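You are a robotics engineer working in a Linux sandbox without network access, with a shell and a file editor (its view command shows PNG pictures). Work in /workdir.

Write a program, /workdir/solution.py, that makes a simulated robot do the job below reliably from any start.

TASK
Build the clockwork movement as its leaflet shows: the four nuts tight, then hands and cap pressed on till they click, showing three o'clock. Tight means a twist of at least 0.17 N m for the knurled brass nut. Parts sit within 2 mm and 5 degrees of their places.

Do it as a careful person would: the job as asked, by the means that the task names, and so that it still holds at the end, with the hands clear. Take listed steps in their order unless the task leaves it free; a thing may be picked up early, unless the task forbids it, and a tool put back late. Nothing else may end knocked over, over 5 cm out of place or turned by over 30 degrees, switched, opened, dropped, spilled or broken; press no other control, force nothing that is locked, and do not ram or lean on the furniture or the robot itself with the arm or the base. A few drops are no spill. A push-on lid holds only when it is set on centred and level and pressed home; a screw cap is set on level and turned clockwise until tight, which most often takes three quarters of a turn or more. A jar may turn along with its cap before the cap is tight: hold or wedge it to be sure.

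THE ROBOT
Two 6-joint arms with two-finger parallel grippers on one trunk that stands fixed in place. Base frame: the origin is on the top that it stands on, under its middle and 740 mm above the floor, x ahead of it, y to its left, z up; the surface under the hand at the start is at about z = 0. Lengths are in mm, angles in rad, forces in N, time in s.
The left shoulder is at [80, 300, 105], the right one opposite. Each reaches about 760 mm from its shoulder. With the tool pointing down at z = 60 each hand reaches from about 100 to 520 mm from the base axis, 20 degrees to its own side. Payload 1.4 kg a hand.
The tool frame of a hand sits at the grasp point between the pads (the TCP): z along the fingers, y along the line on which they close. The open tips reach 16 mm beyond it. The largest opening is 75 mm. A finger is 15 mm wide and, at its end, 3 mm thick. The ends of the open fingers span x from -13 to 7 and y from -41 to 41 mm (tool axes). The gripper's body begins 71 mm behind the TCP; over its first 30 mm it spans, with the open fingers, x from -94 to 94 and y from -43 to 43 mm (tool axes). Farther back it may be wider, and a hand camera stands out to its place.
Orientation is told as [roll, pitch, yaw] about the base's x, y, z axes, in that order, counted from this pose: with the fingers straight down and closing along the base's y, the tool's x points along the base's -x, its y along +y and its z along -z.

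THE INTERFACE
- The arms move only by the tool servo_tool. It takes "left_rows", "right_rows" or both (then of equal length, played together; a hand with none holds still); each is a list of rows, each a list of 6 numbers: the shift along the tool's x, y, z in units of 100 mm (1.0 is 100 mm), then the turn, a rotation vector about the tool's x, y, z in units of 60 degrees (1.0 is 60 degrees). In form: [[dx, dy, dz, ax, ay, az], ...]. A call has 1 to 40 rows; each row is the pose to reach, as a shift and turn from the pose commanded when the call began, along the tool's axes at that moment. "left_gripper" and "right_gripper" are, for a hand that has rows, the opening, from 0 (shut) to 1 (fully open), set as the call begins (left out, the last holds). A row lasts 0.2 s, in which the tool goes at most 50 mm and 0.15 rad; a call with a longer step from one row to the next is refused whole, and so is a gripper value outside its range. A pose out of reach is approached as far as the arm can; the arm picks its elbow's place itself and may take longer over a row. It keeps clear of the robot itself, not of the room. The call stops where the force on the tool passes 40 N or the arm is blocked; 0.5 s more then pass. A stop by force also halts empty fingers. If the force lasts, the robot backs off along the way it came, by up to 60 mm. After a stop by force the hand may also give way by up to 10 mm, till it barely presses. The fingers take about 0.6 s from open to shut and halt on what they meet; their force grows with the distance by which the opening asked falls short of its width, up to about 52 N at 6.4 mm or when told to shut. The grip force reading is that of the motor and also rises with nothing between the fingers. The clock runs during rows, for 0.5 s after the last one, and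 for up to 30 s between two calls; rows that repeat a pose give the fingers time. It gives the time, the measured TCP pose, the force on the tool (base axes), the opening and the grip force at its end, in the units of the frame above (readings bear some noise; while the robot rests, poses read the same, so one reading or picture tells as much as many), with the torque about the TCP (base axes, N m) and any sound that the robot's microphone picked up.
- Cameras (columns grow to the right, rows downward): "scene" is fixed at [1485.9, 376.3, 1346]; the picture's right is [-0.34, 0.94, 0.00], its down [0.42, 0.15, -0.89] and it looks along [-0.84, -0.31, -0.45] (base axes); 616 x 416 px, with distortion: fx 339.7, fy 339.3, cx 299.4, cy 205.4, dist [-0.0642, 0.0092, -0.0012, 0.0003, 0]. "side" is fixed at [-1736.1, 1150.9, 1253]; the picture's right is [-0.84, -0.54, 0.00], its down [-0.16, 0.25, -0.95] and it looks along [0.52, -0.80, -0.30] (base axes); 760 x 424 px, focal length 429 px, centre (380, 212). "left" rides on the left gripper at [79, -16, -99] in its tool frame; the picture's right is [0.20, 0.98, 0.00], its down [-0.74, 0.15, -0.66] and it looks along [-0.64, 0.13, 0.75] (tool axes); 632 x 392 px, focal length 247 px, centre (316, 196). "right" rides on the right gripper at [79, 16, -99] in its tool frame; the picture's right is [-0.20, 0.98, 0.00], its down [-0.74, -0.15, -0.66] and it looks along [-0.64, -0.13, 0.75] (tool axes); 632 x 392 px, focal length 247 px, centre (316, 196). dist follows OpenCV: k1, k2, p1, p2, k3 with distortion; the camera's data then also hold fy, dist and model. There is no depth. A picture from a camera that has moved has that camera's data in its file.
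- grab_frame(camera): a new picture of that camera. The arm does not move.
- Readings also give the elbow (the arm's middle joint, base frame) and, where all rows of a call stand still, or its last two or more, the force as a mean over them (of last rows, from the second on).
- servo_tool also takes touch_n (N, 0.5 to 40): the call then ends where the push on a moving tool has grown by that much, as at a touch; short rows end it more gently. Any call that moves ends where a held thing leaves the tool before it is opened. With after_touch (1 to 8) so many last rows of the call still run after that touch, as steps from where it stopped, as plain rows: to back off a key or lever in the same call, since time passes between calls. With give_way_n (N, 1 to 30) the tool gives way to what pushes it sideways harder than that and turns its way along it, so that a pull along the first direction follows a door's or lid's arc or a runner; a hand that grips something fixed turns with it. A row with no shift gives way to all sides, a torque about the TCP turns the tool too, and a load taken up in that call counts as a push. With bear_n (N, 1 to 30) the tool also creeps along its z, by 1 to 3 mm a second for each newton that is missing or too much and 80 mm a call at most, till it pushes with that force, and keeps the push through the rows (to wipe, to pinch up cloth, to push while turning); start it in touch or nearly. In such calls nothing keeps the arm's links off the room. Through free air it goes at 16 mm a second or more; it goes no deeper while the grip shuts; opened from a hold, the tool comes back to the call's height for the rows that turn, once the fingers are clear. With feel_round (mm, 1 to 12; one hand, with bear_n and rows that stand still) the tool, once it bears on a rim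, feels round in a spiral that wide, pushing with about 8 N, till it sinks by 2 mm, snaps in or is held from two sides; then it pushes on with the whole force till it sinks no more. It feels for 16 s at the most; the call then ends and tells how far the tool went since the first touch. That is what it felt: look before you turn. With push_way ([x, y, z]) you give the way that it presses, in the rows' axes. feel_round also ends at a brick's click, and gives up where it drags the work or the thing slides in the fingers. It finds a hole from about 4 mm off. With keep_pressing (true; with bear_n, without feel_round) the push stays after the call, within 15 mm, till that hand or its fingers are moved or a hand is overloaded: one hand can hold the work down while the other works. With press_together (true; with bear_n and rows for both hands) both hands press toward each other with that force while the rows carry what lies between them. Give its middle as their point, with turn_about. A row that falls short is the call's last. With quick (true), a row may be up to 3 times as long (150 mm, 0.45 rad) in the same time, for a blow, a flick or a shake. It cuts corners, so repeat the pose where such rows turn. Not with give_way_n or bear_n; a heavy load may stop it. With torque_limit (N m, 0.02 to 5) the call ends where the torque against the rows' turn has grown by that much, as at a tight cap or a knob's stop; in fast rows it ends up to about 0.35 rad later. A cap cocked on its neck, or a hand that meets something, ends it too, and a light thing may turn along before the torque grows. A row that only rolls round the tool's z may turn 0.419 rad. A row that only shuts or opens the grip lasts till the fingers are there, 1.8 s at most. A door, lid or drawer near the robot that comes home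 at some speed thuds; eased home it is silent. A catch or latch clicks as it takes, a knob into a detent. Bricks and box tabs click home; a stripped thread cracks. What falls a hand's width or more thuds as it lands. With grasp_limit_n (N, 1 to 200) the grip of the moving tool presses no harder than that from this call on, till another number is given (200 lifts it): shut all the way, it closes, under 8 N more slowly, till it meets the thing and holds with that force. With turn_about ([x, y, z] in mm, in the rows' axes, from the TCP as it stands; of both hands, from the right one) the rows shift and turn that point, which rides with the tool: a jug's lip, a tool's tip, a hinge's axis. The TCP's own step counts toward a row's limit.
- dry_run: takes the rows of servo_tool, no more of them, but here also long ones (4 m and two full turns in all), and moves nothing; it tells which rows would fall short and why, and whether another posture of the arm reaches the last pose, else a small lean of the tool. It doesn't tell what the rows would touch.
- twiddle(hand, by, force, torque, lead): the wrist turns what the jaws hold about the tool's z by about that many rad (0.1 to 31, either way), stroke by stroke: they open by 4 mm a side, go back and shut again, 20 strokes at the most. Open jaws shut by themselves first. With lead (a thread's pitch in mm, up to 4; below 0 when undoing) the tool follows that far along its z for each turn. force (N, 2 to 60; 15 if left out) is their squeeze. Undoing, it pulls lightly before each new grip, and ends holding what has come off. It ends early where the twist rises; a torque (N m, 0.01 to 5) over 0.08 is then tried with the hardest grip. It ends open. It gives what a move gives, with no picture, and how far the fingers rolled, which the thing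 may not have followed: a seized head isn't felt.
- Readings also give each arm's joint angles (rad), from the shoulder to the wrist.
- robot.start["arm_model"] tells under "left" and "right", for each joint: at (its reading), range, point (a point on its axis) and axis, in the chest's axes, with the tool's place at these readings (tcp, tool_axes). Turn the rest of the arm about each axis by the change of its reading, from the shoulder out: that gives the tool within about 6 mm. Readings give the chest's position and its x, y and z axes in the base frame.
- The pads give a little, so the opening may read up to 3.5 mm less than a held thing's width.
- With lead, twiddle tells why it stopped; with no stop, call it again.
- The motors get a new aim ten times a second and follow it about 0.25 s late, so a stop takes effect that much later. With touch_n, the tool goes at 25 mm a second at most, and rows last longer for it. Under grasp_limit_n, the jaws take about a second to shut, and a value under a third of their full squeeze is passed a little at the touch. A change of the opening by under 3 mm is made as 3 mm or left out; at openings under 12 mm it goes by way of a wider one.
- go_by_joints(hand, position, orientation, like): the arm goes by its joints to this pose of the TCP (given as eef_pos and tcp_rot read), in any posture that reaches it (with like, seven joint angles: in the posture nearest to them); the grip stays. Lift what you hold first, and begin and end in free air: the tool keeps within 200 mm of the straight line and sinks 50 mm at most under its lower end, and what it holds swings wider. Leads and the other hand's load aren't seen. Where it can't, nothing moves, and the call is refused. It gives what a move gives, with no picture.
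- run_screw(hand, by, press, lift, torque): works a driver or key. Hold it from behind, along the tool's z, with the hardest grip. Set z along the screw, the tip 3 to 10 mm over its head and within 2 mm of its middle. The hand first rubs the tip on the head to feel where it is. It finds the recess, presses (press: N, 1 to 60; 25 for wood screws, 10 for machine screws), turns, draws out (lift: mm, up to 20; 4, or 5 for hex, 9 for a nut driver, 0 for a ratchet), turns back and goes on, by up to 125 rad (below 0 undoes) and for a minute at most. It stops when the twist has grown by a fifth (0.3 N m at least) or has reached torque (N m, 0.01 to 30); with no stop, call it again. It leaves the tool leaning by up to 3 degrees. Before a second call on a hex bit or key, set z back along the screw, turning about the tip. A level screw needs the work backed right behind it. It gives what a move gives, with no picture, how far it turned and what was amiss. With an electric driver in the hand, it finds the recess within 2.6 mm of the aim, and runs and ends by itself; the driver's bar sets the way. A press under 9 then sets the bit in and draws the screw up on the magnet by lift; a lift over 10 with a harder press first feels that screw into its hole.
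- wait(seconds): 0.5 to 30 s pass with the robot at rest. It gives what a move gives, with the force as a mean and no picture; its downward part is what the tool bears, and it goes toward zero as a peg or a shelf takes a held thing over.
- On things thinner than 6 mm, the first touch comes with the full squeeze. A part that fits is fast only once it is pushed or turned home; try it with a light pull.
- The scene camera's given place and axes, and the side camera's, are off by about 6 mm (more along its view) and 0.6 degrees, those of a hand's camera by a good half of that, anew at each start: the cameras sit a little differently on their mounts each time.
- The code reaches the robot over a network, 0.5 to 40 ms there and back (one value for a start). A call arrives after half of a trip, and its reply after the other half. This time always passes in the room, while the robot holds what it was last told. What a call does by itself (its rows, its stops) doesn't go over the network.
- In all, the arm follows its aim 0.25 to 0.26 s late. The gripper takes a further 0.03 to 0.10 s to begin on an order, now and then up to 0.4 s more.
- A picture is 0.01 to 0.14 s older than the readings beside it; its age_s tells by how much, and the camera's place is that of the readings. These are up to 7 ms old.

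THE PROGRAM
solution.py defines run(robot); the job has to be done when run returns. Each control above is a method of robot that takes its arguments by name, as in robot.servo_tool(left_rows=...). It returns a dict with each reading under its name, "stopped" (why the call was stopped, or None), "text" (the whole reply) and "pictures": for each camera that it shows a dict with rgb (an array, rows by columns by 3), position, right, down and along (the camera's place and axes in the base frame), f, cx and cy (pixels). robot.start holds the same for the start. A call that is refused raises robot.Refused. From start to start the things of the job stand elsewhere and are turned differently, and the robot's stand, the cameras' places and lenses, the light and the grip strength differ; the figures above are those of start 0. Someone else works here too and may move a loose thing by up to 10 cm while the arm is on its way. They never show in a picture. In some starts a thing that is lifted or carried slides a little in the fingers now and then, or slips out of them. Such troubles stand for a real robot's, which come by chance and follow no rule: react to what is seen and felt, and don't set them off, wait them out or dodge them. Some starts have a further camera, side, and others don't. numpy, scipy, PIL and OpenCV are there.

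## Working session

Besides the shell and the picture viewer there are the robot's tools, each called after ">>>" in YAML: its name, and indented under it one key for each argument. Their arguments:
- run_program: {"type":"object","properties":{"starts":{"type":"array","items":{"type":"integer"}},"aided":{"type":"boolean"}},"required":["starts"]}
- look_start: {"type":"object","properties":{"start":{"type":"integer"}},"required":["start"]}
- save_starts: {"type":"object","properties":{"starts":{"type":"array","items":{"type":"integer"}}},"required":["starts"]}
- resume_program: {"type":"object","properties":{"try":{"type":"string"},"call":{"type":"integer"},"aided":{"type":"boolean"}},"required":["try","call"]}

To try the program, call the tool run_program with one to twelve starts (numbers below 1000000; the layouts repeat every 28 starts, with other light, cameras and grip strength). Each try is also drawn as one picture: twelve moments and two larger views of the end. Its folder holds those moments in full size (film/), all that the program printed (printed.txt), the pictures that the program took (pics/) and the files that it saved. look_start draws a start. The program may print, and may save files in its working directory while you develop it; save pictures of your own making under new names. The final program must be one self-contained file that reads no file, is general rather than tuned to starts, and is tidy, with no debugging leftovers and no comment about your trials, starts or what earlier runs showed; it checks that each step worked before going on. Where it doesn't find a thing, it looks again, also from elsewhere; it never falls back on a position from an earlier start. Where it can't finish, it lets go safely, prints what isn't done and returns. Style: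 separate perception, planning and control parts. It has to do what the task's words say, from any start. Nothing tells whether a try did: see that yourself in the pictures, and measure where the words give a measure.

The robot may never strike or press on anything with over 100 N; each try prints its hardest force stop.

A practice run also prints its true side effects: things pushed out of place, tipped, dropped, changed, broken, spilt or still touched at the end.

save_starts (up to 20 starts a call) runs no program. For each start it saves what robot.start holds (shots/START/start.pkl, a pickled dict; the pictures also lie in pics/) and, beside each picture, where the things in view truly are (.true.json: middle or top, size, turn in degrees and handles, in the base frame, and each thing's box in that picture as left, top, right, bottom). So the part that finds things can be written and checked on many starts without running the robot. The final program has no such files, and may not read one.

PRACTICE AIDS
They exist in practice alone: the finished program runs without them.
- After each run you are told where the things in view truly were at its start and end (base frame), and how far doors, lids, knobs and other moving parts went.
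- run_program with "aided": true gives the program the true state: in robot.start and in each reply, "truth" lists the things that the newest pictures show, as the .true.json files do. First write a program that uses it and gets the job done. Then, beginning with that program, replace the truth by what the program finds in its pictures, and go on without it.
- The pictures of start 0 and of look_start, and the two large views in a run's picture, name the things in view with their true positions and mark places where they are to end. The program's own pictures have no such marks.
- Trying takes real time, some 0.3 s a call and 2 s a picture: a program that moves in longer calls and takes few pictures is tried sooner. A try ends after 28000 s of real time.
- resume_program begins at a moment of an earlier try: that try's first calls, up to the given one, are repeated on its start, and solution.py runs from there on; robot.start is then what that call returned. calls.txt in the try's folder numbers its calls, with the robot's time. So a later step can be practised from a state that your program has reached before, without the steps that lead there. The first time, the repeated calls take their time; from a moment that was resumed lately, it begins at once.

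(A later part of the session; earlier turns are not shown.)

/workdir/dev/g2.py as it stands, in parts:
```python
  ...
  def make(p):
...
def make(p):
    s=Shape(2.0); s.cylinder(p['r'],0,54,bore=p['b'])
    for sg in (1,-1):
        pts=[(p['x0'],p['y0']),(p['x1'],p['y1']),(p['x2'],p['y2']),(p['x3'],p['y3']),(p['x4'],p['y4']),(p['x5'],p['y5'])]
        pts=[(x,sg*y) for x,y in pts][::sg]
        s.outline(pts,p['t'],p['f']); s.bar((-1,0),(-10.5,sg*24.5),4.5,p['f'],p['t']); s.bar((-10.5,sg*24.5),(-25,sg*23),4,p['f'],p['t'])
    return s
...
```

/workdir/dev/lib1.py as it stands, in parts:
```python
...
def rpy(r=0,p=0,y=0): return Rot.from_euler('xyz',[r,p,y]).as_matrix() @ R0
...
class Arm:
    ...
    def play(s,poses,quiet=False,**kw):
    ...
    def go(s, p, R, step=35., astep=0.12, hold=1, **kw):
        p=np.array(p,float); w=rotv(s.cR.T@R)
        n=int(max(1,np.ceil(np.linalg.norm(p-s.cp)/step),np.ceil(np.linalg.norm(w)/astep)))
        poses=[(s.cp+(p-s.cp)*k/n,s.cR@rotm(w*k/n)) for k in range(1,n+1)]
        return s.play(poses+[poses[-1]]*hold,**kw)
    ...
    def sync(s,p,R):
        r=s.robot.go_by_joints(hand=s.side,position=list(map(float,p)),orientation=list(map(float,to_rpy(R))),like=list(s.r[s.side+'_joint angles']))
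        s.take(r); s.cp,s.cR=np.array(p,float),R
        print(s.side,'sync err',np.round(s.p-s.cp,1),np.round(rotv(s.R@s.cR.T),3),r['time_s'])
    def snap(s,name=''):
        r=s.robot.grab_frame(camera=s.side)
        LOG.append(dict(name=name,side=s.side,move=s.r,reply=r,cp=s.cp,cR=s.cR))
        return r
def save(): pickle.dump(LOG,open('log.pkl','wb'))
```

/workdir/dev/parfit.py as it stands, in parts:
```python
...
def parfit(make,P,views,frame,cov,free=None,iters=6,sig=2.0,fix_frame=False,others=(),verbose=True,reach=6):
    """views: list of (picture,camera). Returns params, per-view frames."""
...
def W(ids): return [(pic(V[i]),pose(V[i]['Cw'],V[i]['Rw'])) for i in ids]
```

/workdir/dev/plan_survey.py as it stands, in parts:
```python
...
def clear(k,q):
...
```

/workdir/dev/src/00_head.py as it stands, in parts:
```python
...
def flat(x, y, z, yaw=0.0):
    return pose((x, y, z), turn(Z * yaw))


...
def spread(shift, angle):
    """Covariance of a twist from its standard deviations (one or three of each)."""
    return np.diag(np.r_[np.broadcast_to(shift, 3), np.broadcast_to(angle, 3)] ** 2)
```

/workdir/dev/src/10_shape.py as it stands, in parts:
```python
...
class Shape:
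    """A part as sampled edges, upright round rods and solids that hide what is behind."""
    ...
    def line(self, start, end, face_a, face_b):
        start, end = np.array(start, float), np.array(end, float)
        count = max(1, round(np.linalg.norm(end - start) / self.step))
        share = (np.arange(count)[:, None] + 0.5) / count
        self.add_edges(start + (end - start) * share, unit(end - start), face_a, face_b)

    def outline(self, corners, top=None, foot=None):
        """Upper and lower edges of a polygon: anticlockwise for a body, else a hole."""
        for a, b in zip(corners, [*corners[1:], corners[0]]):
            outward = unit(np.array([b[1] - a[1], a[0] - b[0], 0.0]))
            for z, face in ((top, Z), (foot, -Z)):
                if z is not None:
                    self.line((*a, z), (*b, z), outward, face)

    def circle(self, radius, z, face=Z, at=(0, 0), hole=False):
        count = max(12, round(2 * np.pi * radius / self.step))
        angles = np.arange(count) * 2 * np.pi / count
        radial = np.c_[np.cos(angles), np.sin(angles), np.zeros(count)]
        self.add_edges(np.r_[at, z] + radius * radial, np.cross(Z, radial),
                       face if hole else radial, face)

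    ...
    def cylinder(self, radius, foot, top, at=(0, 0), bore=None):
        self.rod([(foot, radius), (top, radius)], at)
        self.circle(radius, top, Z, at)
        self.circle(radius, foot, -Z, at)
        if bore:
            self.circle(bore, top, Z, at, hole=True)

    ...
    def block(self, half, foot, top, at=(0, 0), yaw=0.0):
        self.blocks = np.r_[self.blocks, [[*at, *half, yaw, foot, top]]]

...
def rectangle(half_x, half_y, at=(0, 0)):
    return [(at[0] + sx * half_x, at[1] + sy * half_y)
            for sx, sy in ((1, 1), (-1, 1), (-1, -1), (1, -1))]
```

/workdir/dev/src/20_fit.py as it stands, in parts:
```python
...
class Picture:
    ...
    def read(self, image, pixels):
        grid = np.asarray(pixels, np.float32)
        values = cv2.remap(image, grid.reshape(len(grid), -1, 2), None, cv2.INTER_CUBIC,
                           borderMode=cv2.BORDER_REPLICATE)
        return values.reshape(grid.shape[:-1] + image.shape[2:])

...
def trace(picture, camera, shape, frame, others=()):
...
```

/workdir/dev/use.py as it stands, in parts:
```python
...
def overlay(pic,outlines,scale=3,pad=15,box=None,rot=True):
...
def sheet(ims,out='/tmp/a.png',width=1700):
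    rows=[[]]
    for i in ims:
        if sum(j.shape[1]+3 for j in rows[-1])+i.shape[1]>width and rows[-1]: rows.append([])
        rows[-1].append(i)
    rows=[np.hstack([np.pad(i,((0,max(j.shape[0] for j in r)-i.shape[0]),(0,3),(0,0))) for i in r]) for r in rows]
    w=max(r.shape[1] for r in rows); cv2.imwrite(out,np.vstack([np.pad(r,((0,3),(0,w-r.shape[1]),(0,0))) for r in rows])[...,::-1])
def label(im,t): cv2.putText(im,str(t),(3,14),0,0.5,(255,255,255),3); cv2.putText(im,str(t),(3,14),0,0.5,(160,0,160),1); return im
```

View /tmp/a.png

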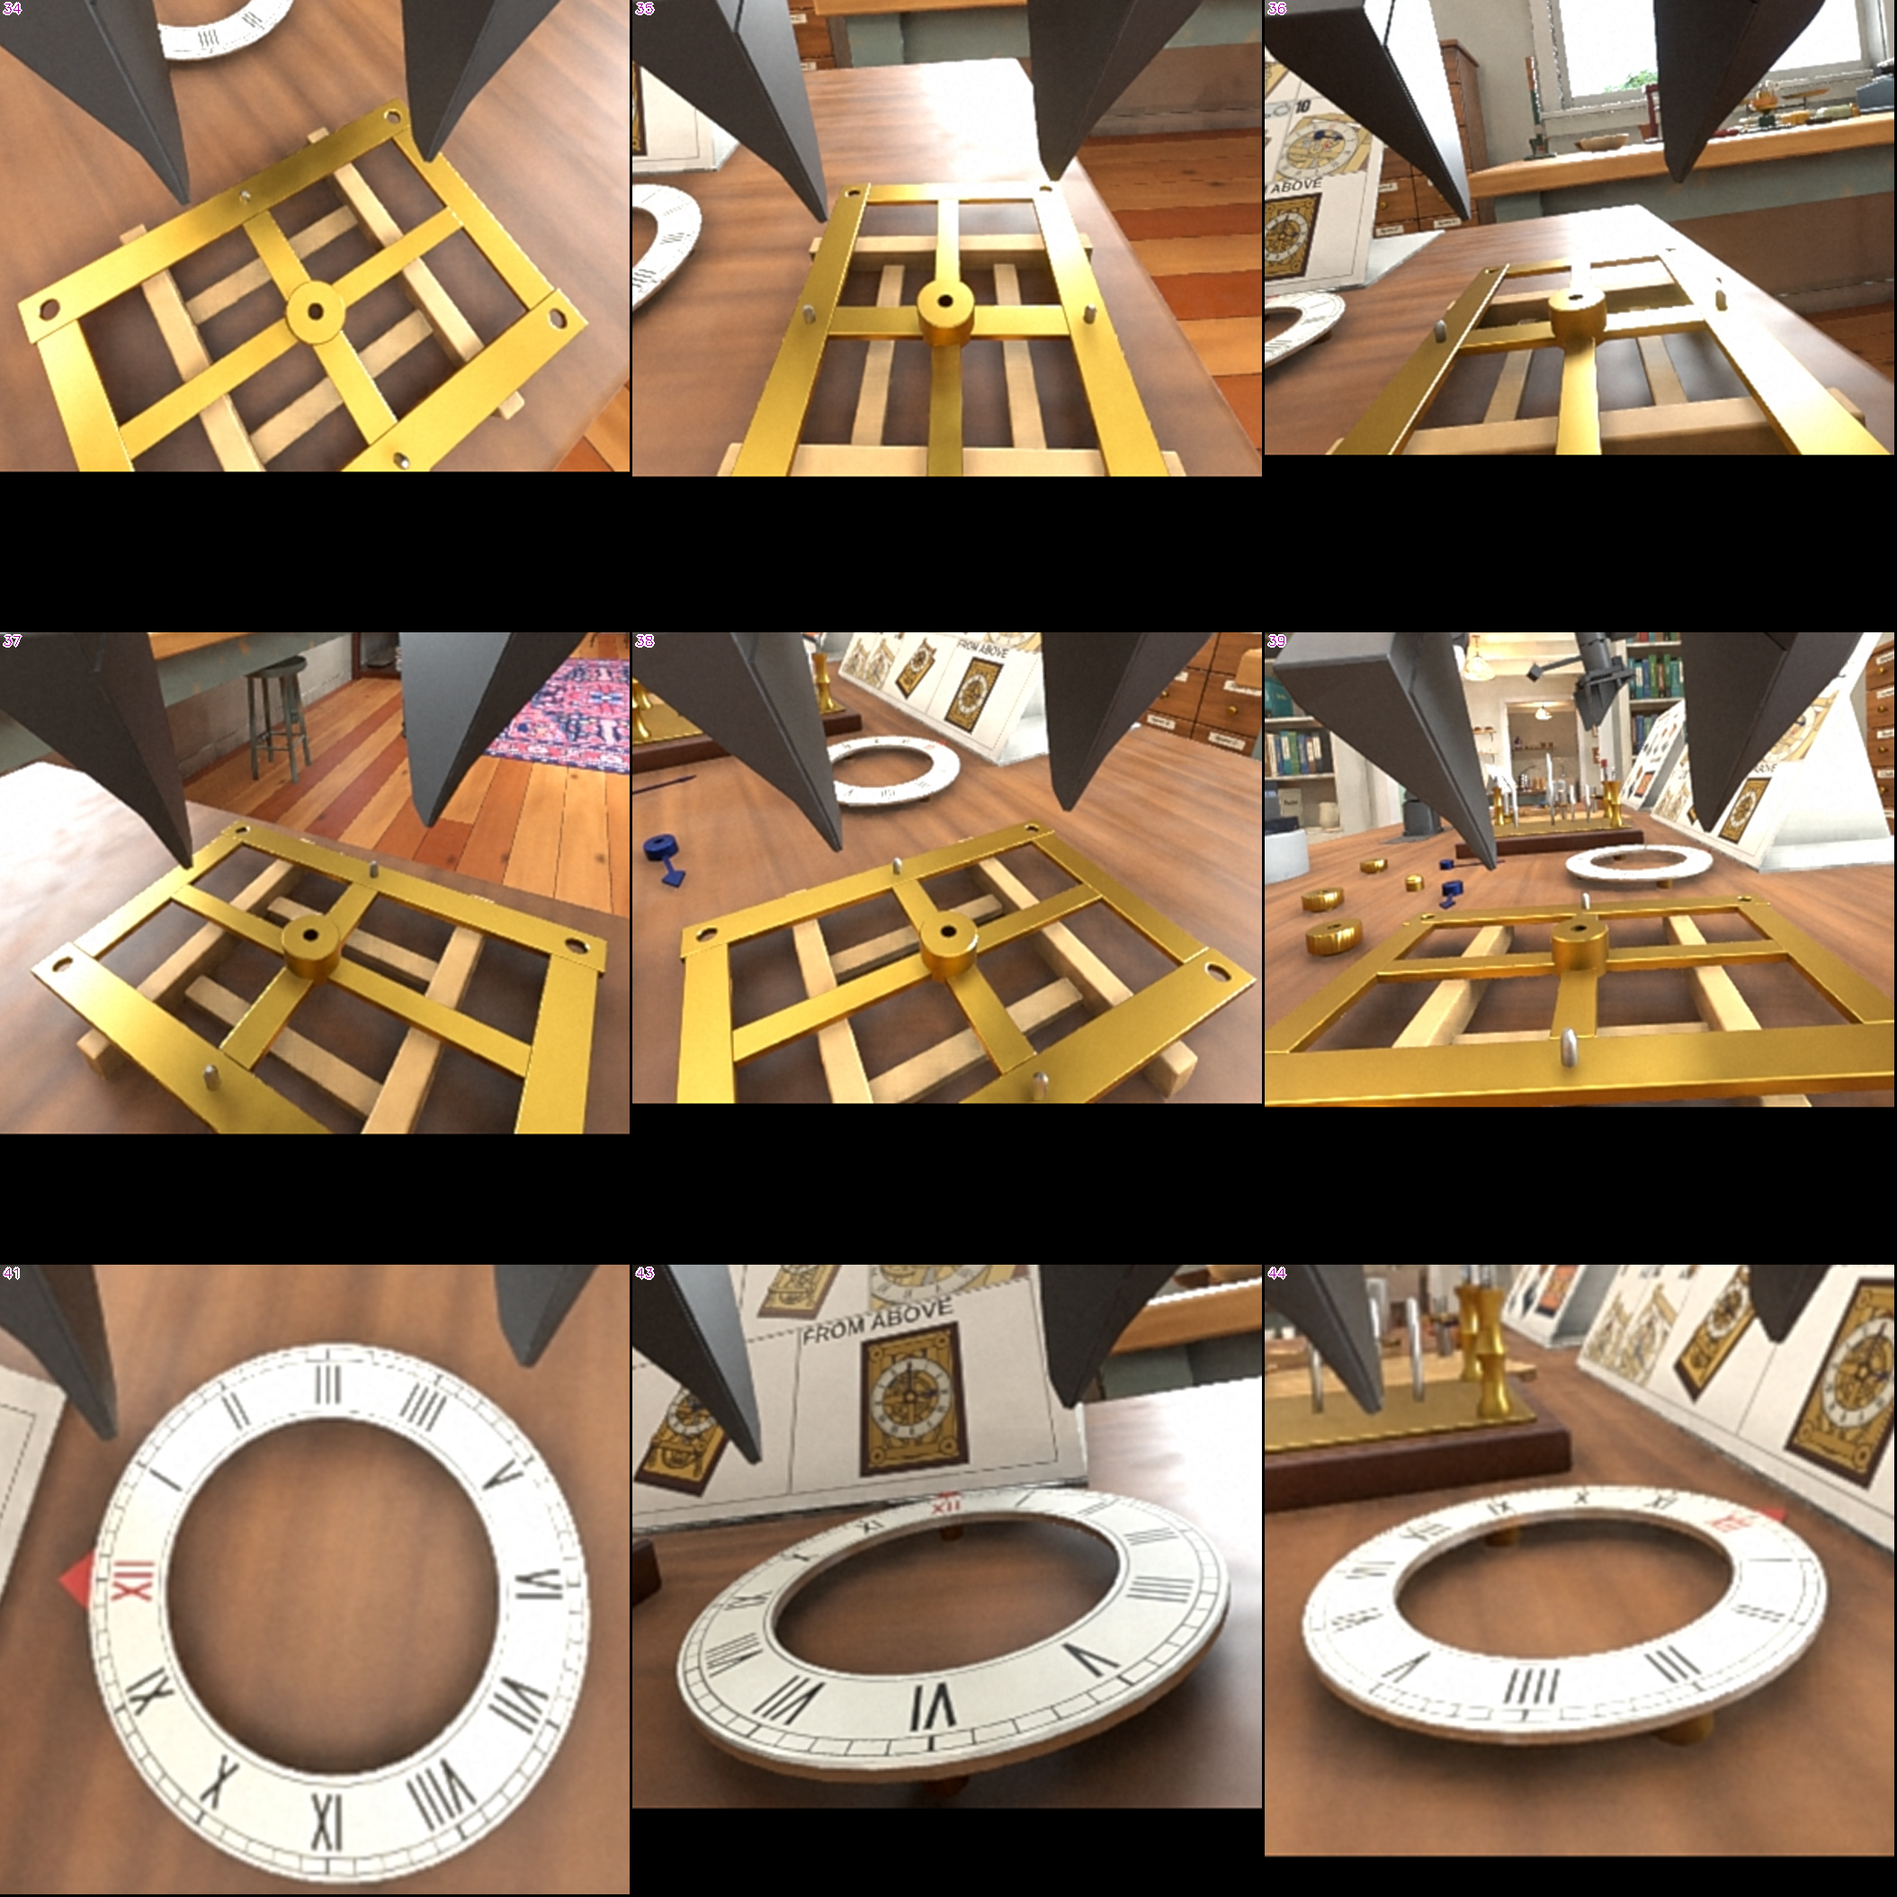

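View /tmp/b.png

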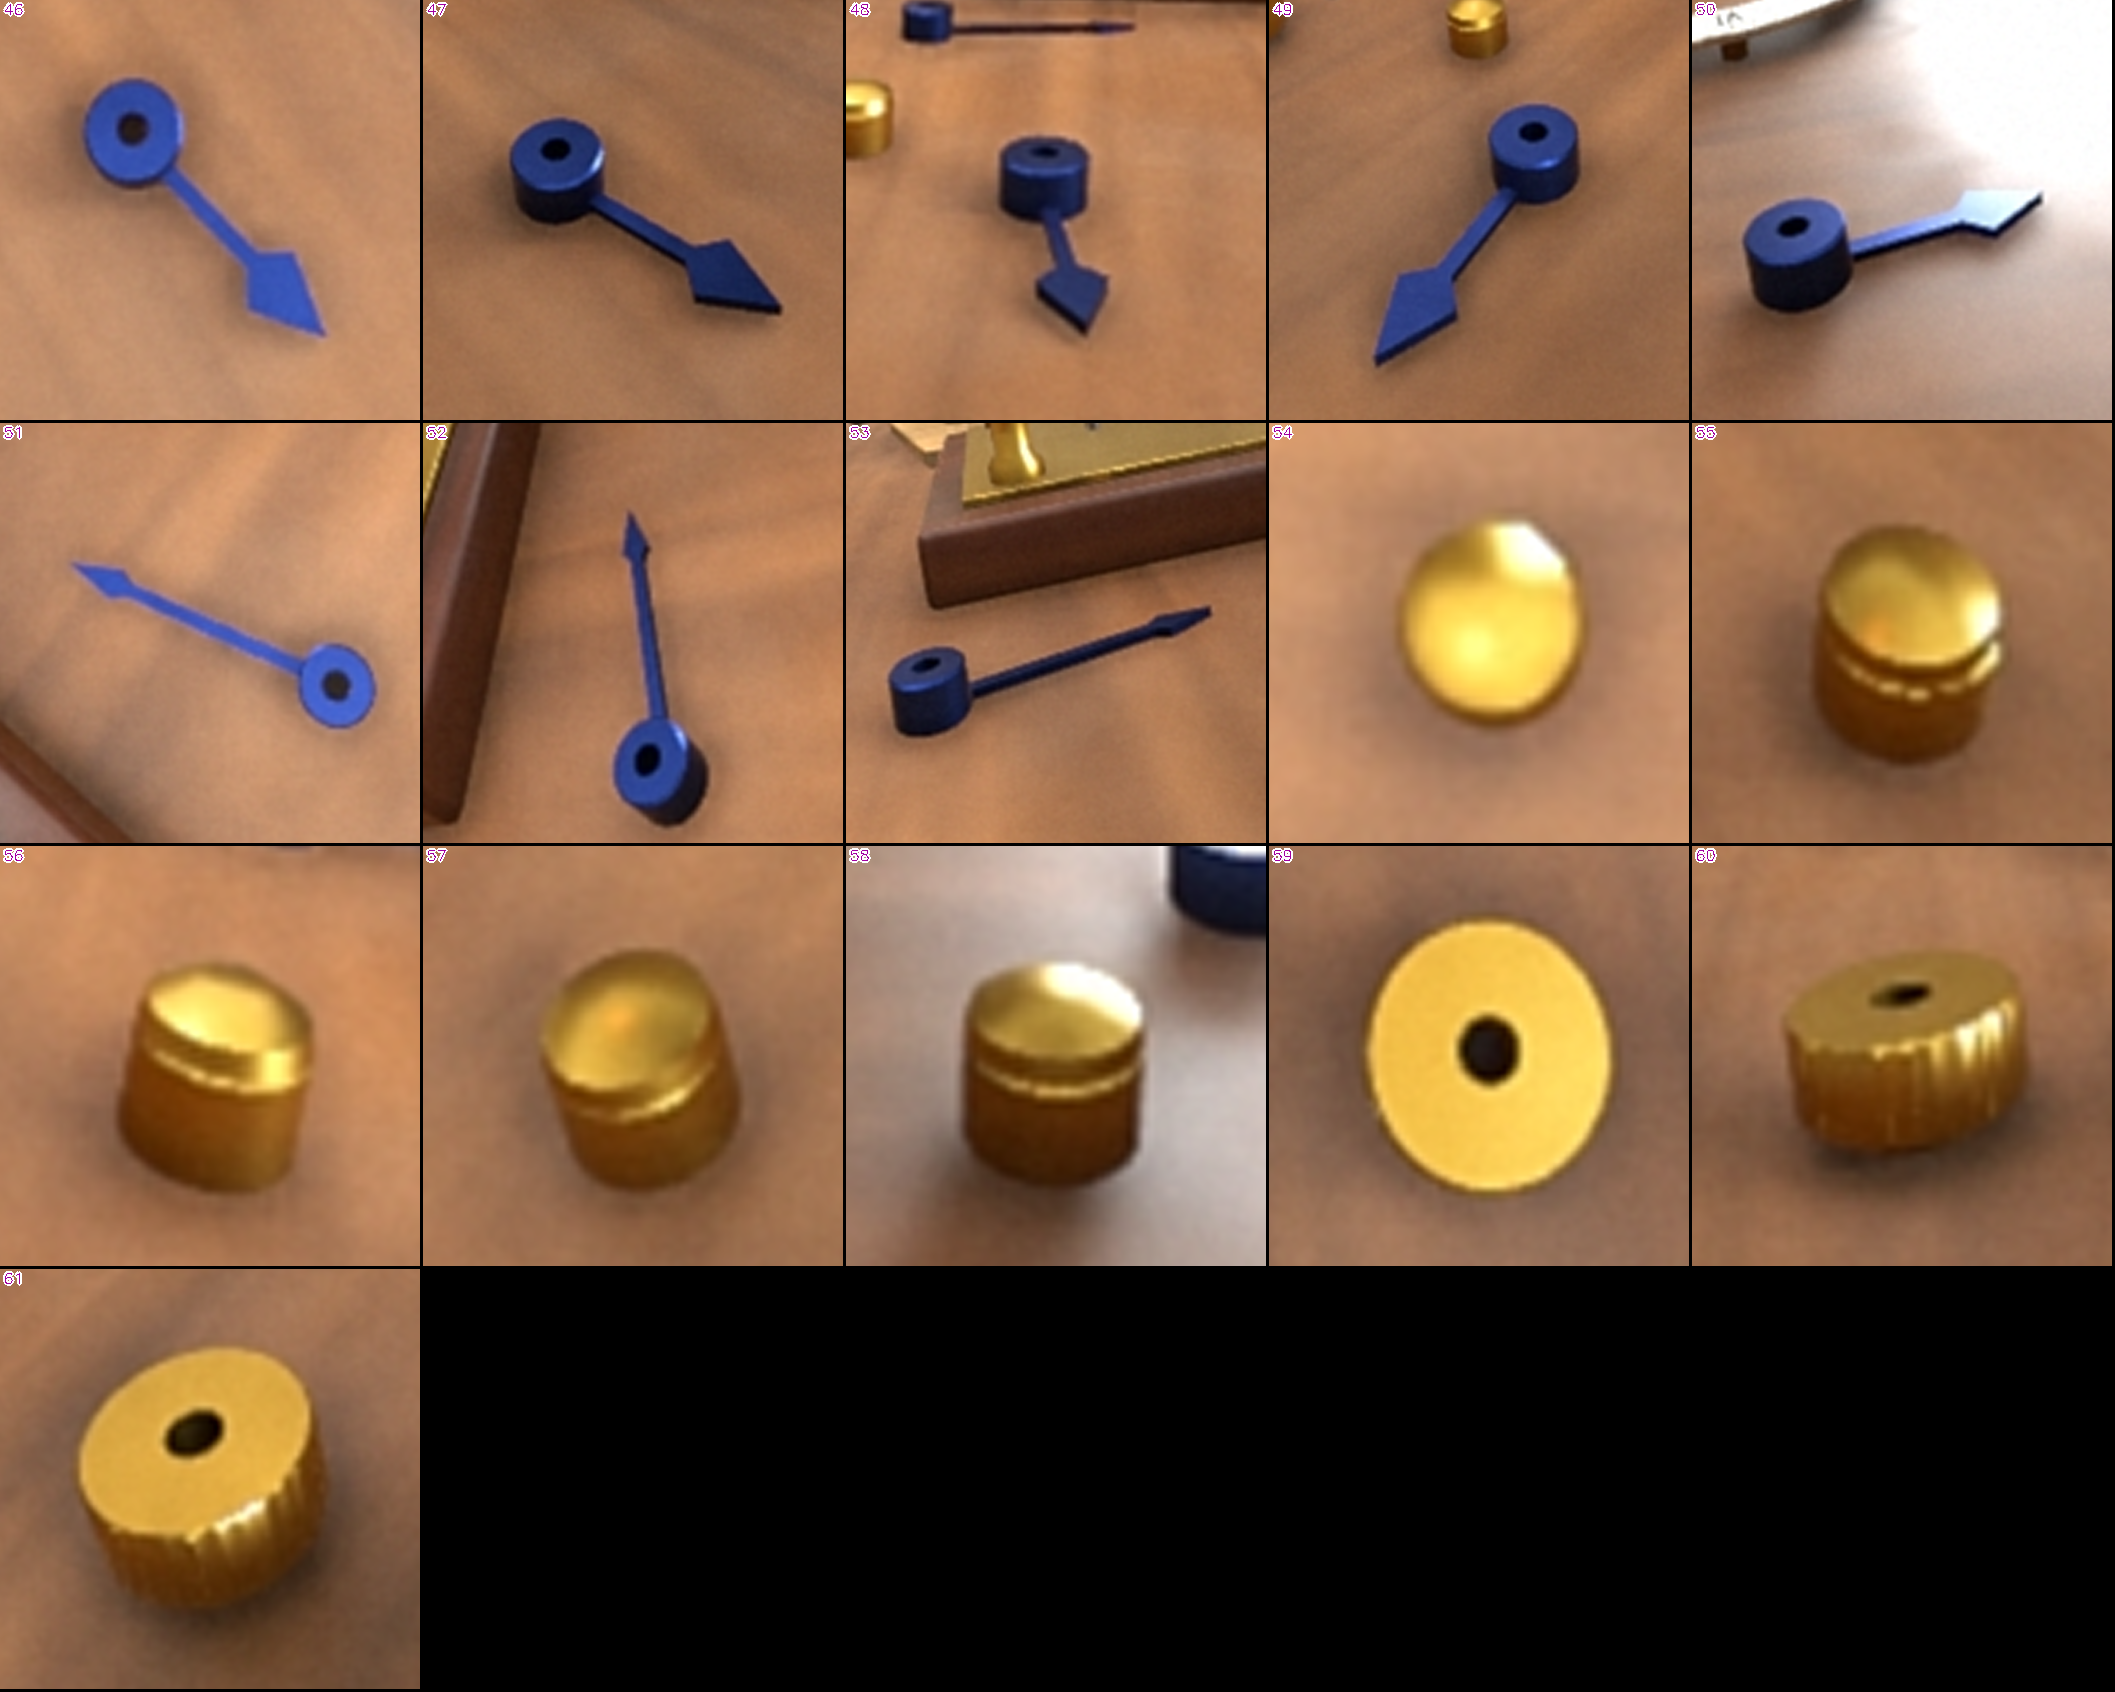

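```bash
cd /workdir/dev; cat > g3.py <<'E'
exec(open('/workdir/dev/parfit.py').read())
ims=[]
def run(make,P,ids,frame,free=None,size=420,ff=[1e-3,1e-3,1e-1,1e2,1e2,1],show=3,iters=12):
    views=W(ids)
    P,fr,base=parfit(make,P,views,frame,spread(0.7,0.004),iters=iters,fix_frame=ff,free=free)
    S=make(P); ims.extend([label(overlay(views[k][0],[trace(*views[k],S,fr[k])],size),ids[k]) for k in range(min(show,len(ids)))])
def fp(p):
    s=Shape(3.5); t=p['t']
    s.outline(rectangle(p['L'],p['W']),t,0)
    for sx in (1,-1):
        for sy in (1,-1):
            s.outline(rectangle((p['l']-p['c'])/2,(p['w']-p['d'])/2,(sx*(p['l']+p['c'])/2,sy*(p['w']+p['d'])/2))[::-1],t,0)
            s.circle(p['hr'],t,Z,(sx*p['hx'],sy*p['hy']),hole=True)
        s.block((p['L'],(p['W']-p['w'])/2),0,t,(0,sx*(p['W']+p['w'])/2)); s.block(((p['L']-p['l'])/2,p['W']),0,t,(sx*(p['L']+p['l'])/2,0))
        s.rod([(t,p['pr']),(p['ph'],p['pr'])],(0,sx*p['py'])); s.circle(1,p['ph']+1,Z,(0,sx*p['py']))
    s.block((p['l'],p['d']),0,t); s.block((p['c'],p['w']),0,t)
    s.step=2; s.cylinder(p['br'],t,15,bore=p['b'])
    return s
run(fp,dict(t=3,L=89,W=60,l=71,w=43,c=5,d=5,hr=3.5,hx=80,hy=52,pr=1.6,ph=8,py=52,br=10.5,b=2.6),(34,35,37,38,39,36,40),flat(338,-268,14,np.radians(-4)),size=700)
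def dial(p):
    s=Shape(4); s.circle(p['R'],11); s.circle(p['R'],p['f'],-Z); s.circle(p['r'],11,hole=True)
    s.step=2
    for sg in (1,-1): s.line((p['R']+0.5,sg*p['tw'],p['tz']),(p['tx'],0,p['tz']),Z,Z)
    for sg in (1,-1):
        s.cylinder(p['fr'],0,p['f'],(0,sg*p['fy'])); s.cylinder(p['gr'],0,p['f'],(sg*p['gx'],0))
    for t in np.arange(24)*np.pi/12:
        e=lambda a: (p['R']+p['r'])/2*np.array([np.cos(a),np.sin(a)]); s.bar(e(t-0.02),e(t+np.pi/12+0.02),p['R']-p['r']-0.5,p['f'],11)
    return s
run(dial,dict(R=62,r=41,f=8,tw=6,tz=10,tx=70,fr=6,fy=52,gr=3,gx=52),(41,43,44,42,45,50),flat(390,-80,0,np.radians(12)),size=700)
sheet(ims,width=2130); ims.clear()
def hand(p):
    s=Shape(1.5); s.cylinder(p['r'],0,p['h'],bore=p['b'])
    pts=[(p['r']-0.3,p['w0']),(p['x1'],p['w1']),(p['x2'],p['w2']),(p['x3'],0.2)]
    s.outline([(x,-y) for x,y in pts]+pts[::-1],p['t'],p['f']); s.bar((0,0),(p['x1'],0),2*p['w0'],p['f'],p['t']);s.bar((p['x1']+2,0),(p['x2']+3,0),p['w2']*1.3,p['f'],p['t'])
    return s
run(hand,dict(r=8,h=9,b=2.5,w0=1.5,w1=1.3,x1=25,x2=30,w2=5.5,x3=41,t=4,f=2.5),(46,47,48,49,50),flat(241.2,-109.7,0,np.radians(-80)),show=5)
run(hand,dict(r=7,h=9,b=2.5,w0=1.3,w1=1.0,x1=44,x2=48,w2=3,x3=58,t=4,f=2.5),(51,52,53),flat(205.3,-16.2,0,np.radians(14)))
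def nut(p):
    s=Shape(1.5); s.cylinder(p['r'],0,p['h'],bore=p['b']); return s
run(nut,dict(r=12.5,h=13,b=3),(59,60,61),flat(208,-200,0))
def cap(p):
    s=Shape(1.2); s.rod([(0,p['r']),(p['h'],p['r']),(p['h2'],p['r2'])]); s.circle(p['r'],0,-Z); s.circle(p['r2'],p['h2']); return s
run(cap,dict(r=7,h=9,r2=6.5,h2=11),(54,55,56,57,58),flat(203,-88,0),show=5)
sheet(ims,'/tmp/b.png',width=2130)
E
python g3.py
```

```text
t=3.29(0.05) L=87.32(0.23) W=60.00(0.16) l=73.28(0.19) w=44.21(0.12) c=6.03(0.05) d=4.98(0.04) hr=3.29(0.06) hx=80.32(0.22) hy=51.98(0.16) pr=1.97(0.09) ph=10.13(0.12) py=52.15(0.16) br=10.11(0.05) b=2.59(0.10)
frame [ 339.01 -267.11   12.  ] -3.49 support [0.71, 0.71, 0.73, 0.71, 0.72, 0.58, 0.69]
R=61.85(0.16) r=41.47(0.11) f=8.80(0.06) tw=7.36(0.25) tz=10.58(0.17) tx=71.96(0.38) fr=5.41(0.17) fy=51.53(0.25) gr=3.58(0.14) gx=53.11(0.26)
frame [390.13 -79.23  -1.61] 12.08 support [0.95, 0.74, 0.79, 0.86, 0.87, 0.61]
r=7.77(0.04) h=7.86(0.10) b=2.21(0.06) w0=1.61(0.07) w1=1.77(0.06) x1=26.08(0.20) x2=30.00(0.17) w2=5.84(0.08) x3=41.34(0.21) t=2.27(0.13) f=2.15(0.14)
frame [ 241.29 -109.5    -0.68] -79.31 support [0.81, 0.79, 0.7, 0.77, 0.78]
r=6.73(0.05) h=10.54(0.20) b=2.25(0.08) w0=1.72(0.09) w1=1.69(0.08) x1=43.47(0.63) x2=47.03(0.49) w2=3.22(0.13) x3=59.09(0.58) t=3.53(0.20) f=3.19(0.21)
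frame [205.98 -16.18  -3.35] 13.44 support [0.84, 0.78, 0.55]
r=12.12(0.07) h=14.17(0.14) b=2.90(0.07)
frame [ 208.63 -200.36   -2.63] -83.23 support [0.99, 0.6, 0.68]
r=6.73(0.04) h=8.80(0.63) r2=6.44(0.04) h2=10.07(0.09)
frame [203.75 -88.1   -1.11] -1.16 support [0.76, 0.84, 0.69, 0.82, 0.87]
```

View /tmp/a.png

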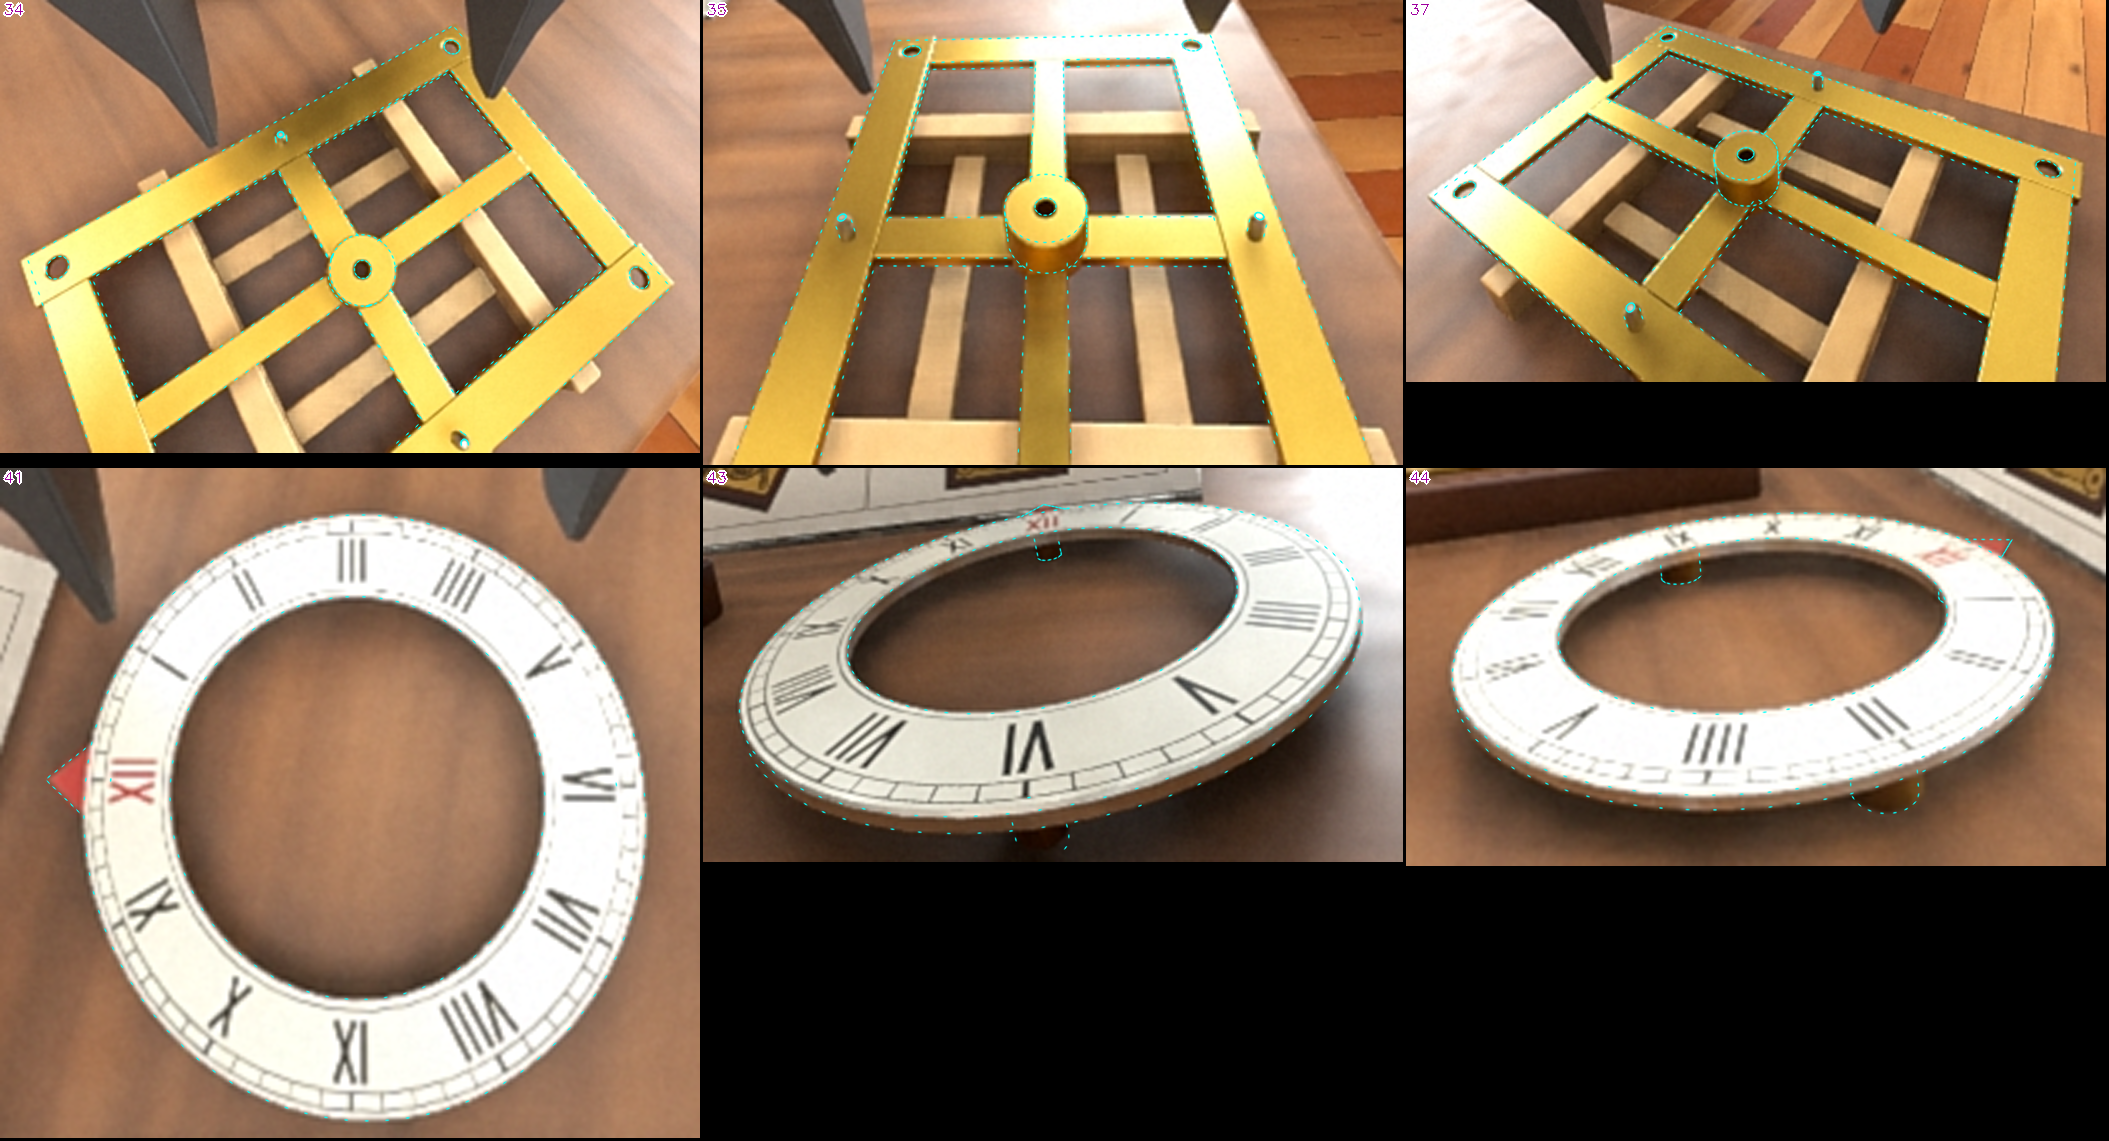

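View /tmp/b.png

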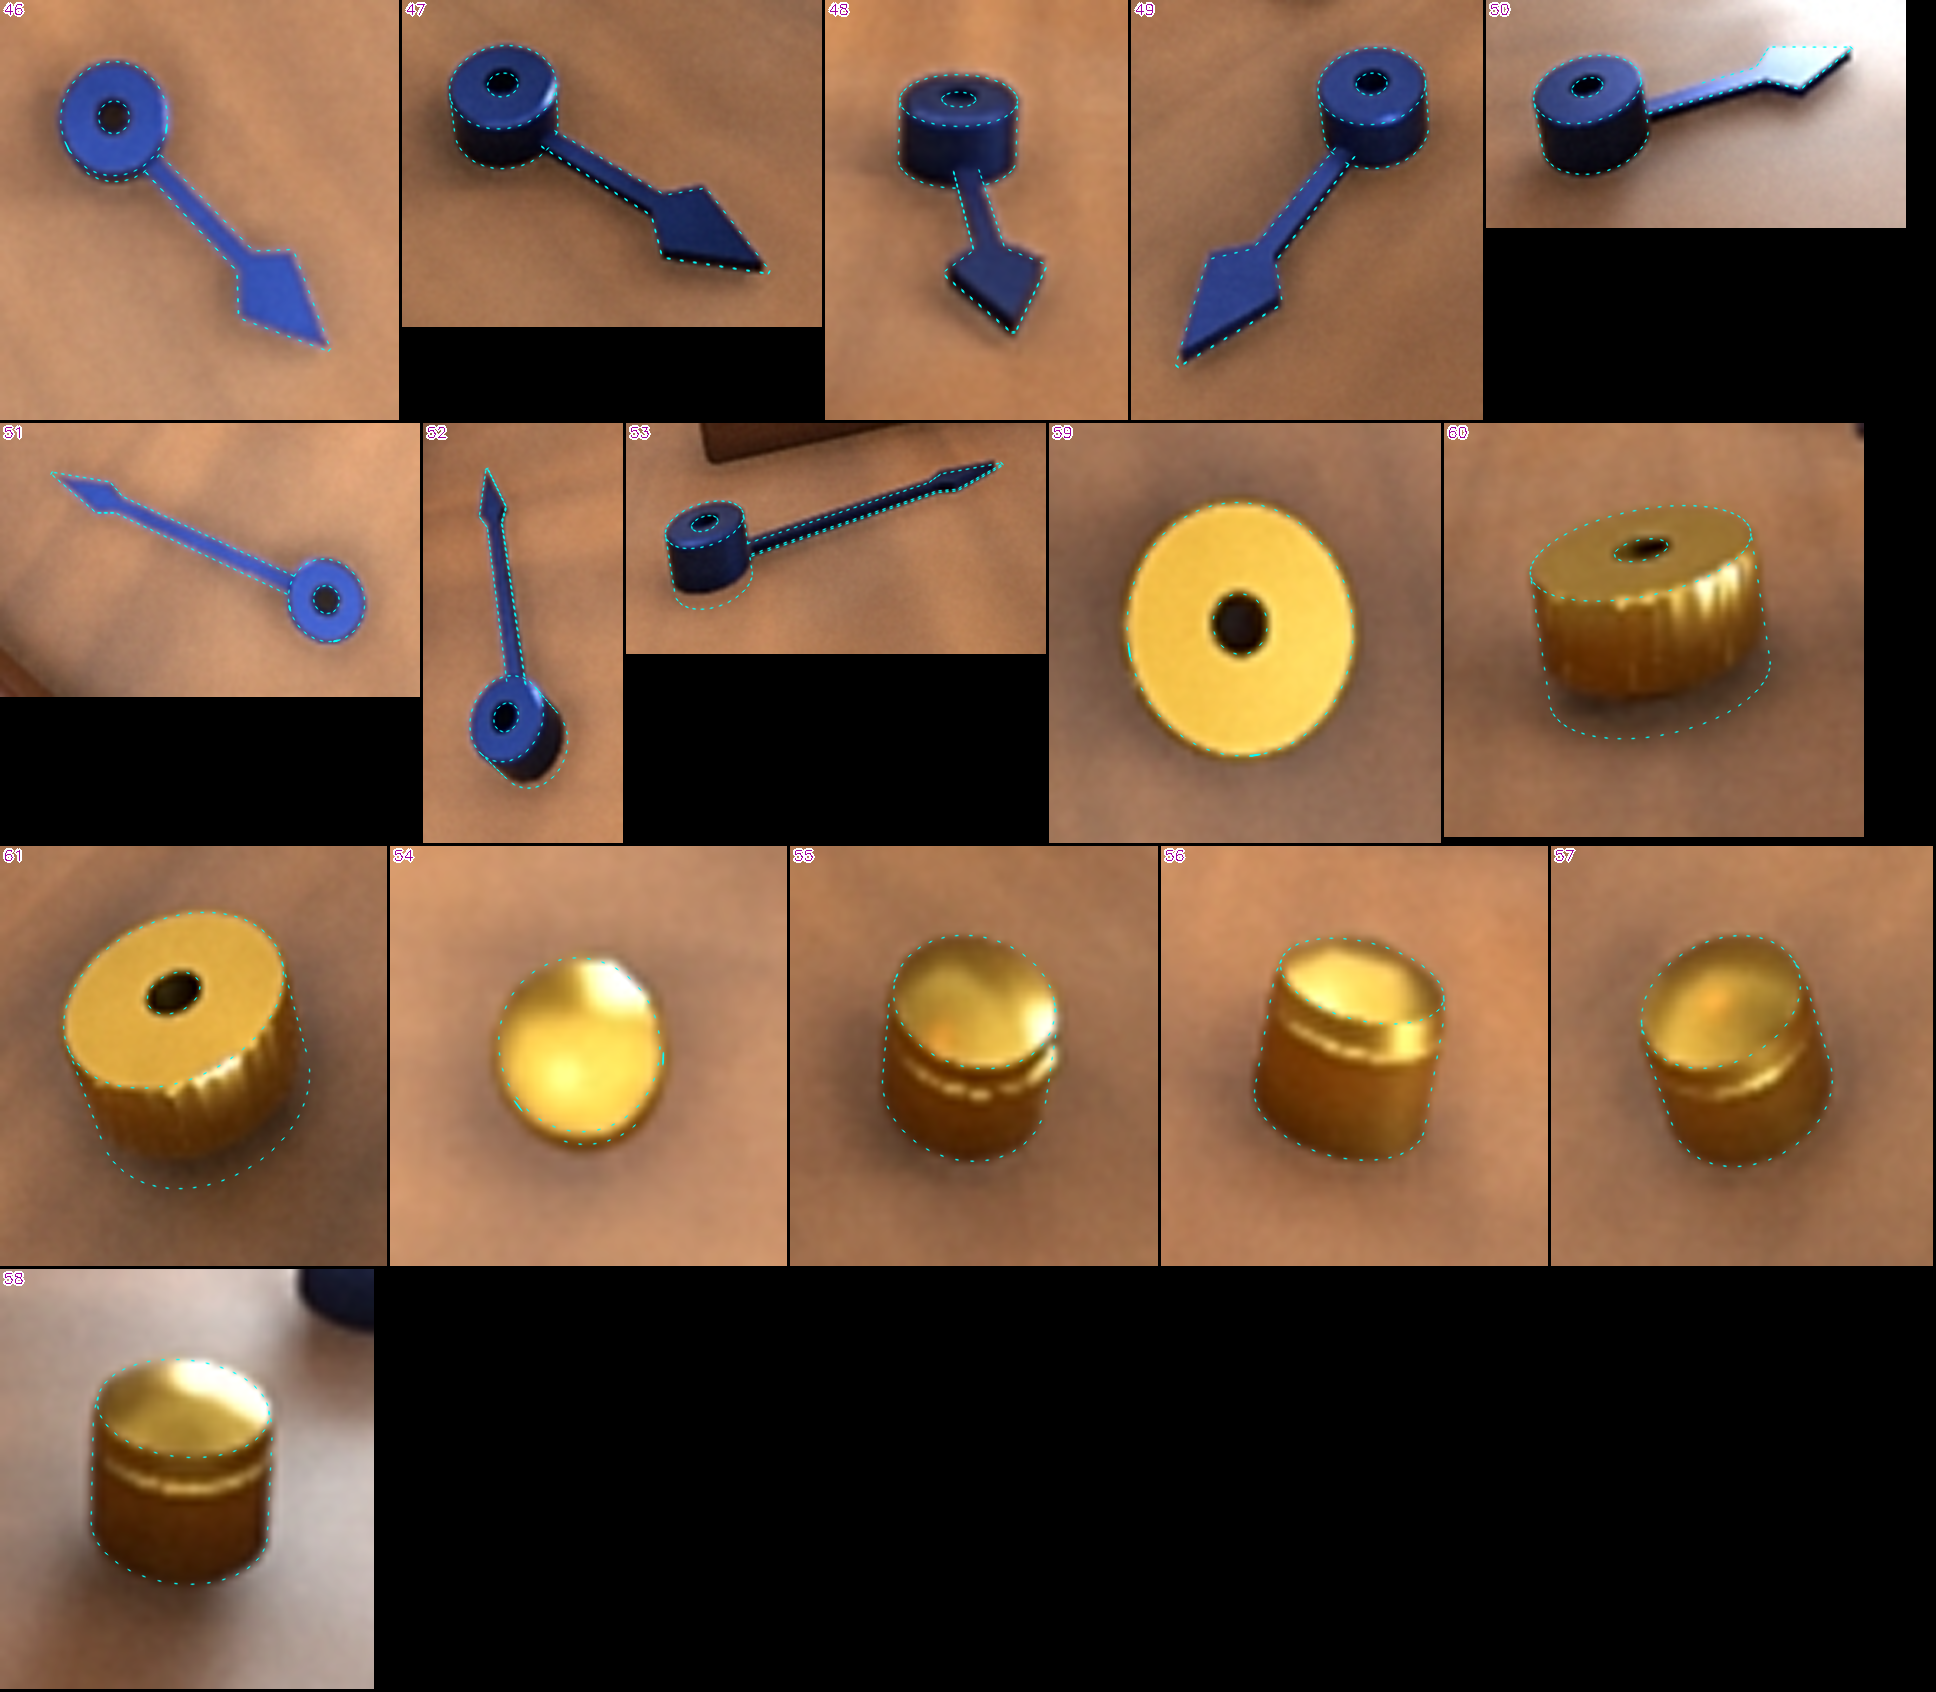

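```bash
cd /workdir/dev; python - <<'E'
src=open('g3.py').read()
head=src.split("def fp(p)")[0]
exec(head)
exec("def hand(p):"+src.split("def hand(p):")[1].split("run(hand")[0])
run(hand,dict(r=6.8,h=8,b=2.25,w0=1.5,w1=1.5,x1=43.5,x2=47,w2=3.1,x3=58.5,t=2,f=0.5),(51,52,53,48),flat(206,-16.2,-1,np.radians(13.5)))
def nut(p):
    s=Shape(1.5); s.cylinder(p['r'],p['f'],13,bore=p['b']); return s
run(nut,dict(r=12.2,f=3,b=3),(59,60,61,39),flat(208.6,-200.3,-1.5),show=4)
def fp(p):
    s=Shape(3.5); t=p['t']; u=p['u']; f=p['f']
    for sx in (1,-1):
        a,b=sorted((sx*p['w'],sx*p['W'])); s.outline(rectangle(p['L'],(b-a)/2,(0,(a+b)/2)),t,0); s.block((p['L'],(b-a)/2),0,t,(0,(a+b)/2))
        a,b=sorted((sx*p['l'],sx*p['M'])); s.block(((b-a)/2,p['w']),f,u,((a+b)/2,0))
        for z,fc in ((u,Z),(f,-Z)):
            s.line((sx*p['M'],-p['w'],z),(sx*p['M'],p['w'],z),X*sx,fc)
            for sy in (1,-1):
                s.line((sx*p['l'],sy*p['d'],z),(sx*p['l'],sy*p['w'],z),-X*sx,fc)
                s.line((sx*p['c'],sy*9,z),(sx*p['c'],sy*p['w'],z),X*sx,fc)
                s.line((sx*9,sy*p['d'],z),(sx*p['l'],sy*p['d'],z),Y*sy,fc)
        for sy in (1,-1): s.circle(p['hr'],t,Z,(sx*p['hx'],sy*p['hy']),hole=True)
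        s.rod([(t,p['pr']),(p['ph'],p['pr'])],(0,sx*p['py'])); s.circle(1,p['ph']+1,Z,(0,sx*p['py']))
    s.block((p['l'],p['d']),f,u); s.block((p['c'],p['w']),f,u)
    s.step=2; s.cylinder(p['br'],t,p['bh'],bore=p['b'])
    return s
run(fp,dict(t=3.3,u=3,f=0.3,L=89,M=87,W=60,l=73.2,w=44.2,c=6,d=5,hr=3.3,hx=80,hy=52,pr=2,ph=10,py=52,br=10,b=2.6,bh=15),(34,35,37,38,39,36,40),flat(339,-267,12,np.radians(-3.5)),size=500,show=1)
sheet(ims,width=2130)
E
cat > /workdir/solution.py <<E
$(cat lib1.py)
def run(robot):
    for side,y in (('left',300),('right',-300)):
        A=Arm(robot,side); A.sync([380,y,135],rpy(0,-0.05,0))
        A.go([330,y*0.6,150],rpy(0,-0.3,0.4 if side=='right' else -0.4))
        for g in (1,0.8,0.6,0.45,0.3,0.15,0.0):
            A.play([(A.cp,A.cR)]*4,**{side+'_gripper':g}); A.snap('f'); print(A.r[side+'_width'],A.r[side+'_finger_force'])
        A.go([330,y,130],rpy(0,-0.1,0))
        for g in (0.0,0.2,0.35,0.5,0.7,1):
            A.play([(A.cp,A.cR)]*4,**{side+'_gripper':g}); A.snap('f'); print(A.r[side+'_width'],A.r[side+'_finger_force'])
    save()
E
```

```text
r=6.76(0.05) h=7.80(0.13) b=2.26(0.08) w0=1.61(0.09) w1=1.56(0.08) x1=43.89(0.68) x2=47.01(0.53) w2=2.99(0.14) x3=60.75(0.71) t=0.60(0.15) f=0.59(0.15)
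frame [205.92 -16.73  -0.62] 13.98 support [0.89, 0.84, 0.78, 0.73]
r=12.09(0.06) f=3.24(0.09) b=2.91(0.07)
frame [ 208.56 -200.34   -1.04] 62.55 support [0.99, 0.71, 0.83, 0.7]
t=3.14(0.08) u=3.14(0.09) f=-0.02(0.10) L=88.60(0.27) M=86.68(0.25) W=59.60(0.17) l=72.74(0.21) w=43.90(0.13) c=6.03(0.05) d=4.97(0.04) hr=3.26(0.06) hx=79.75(0.24) hy=51.62(0.17) pr=1.96(0.09) ph=9.84(0.13) py=51.80(0.16) br=10.25(0.05) b=2.52(0.09) bh=13.62(0.11)
frame [ 338.71 -267.35   13.  ] -3.5 support [0.71, 0.74, 0.77, 0.74, 0.75, 0.63, 0.72]
```

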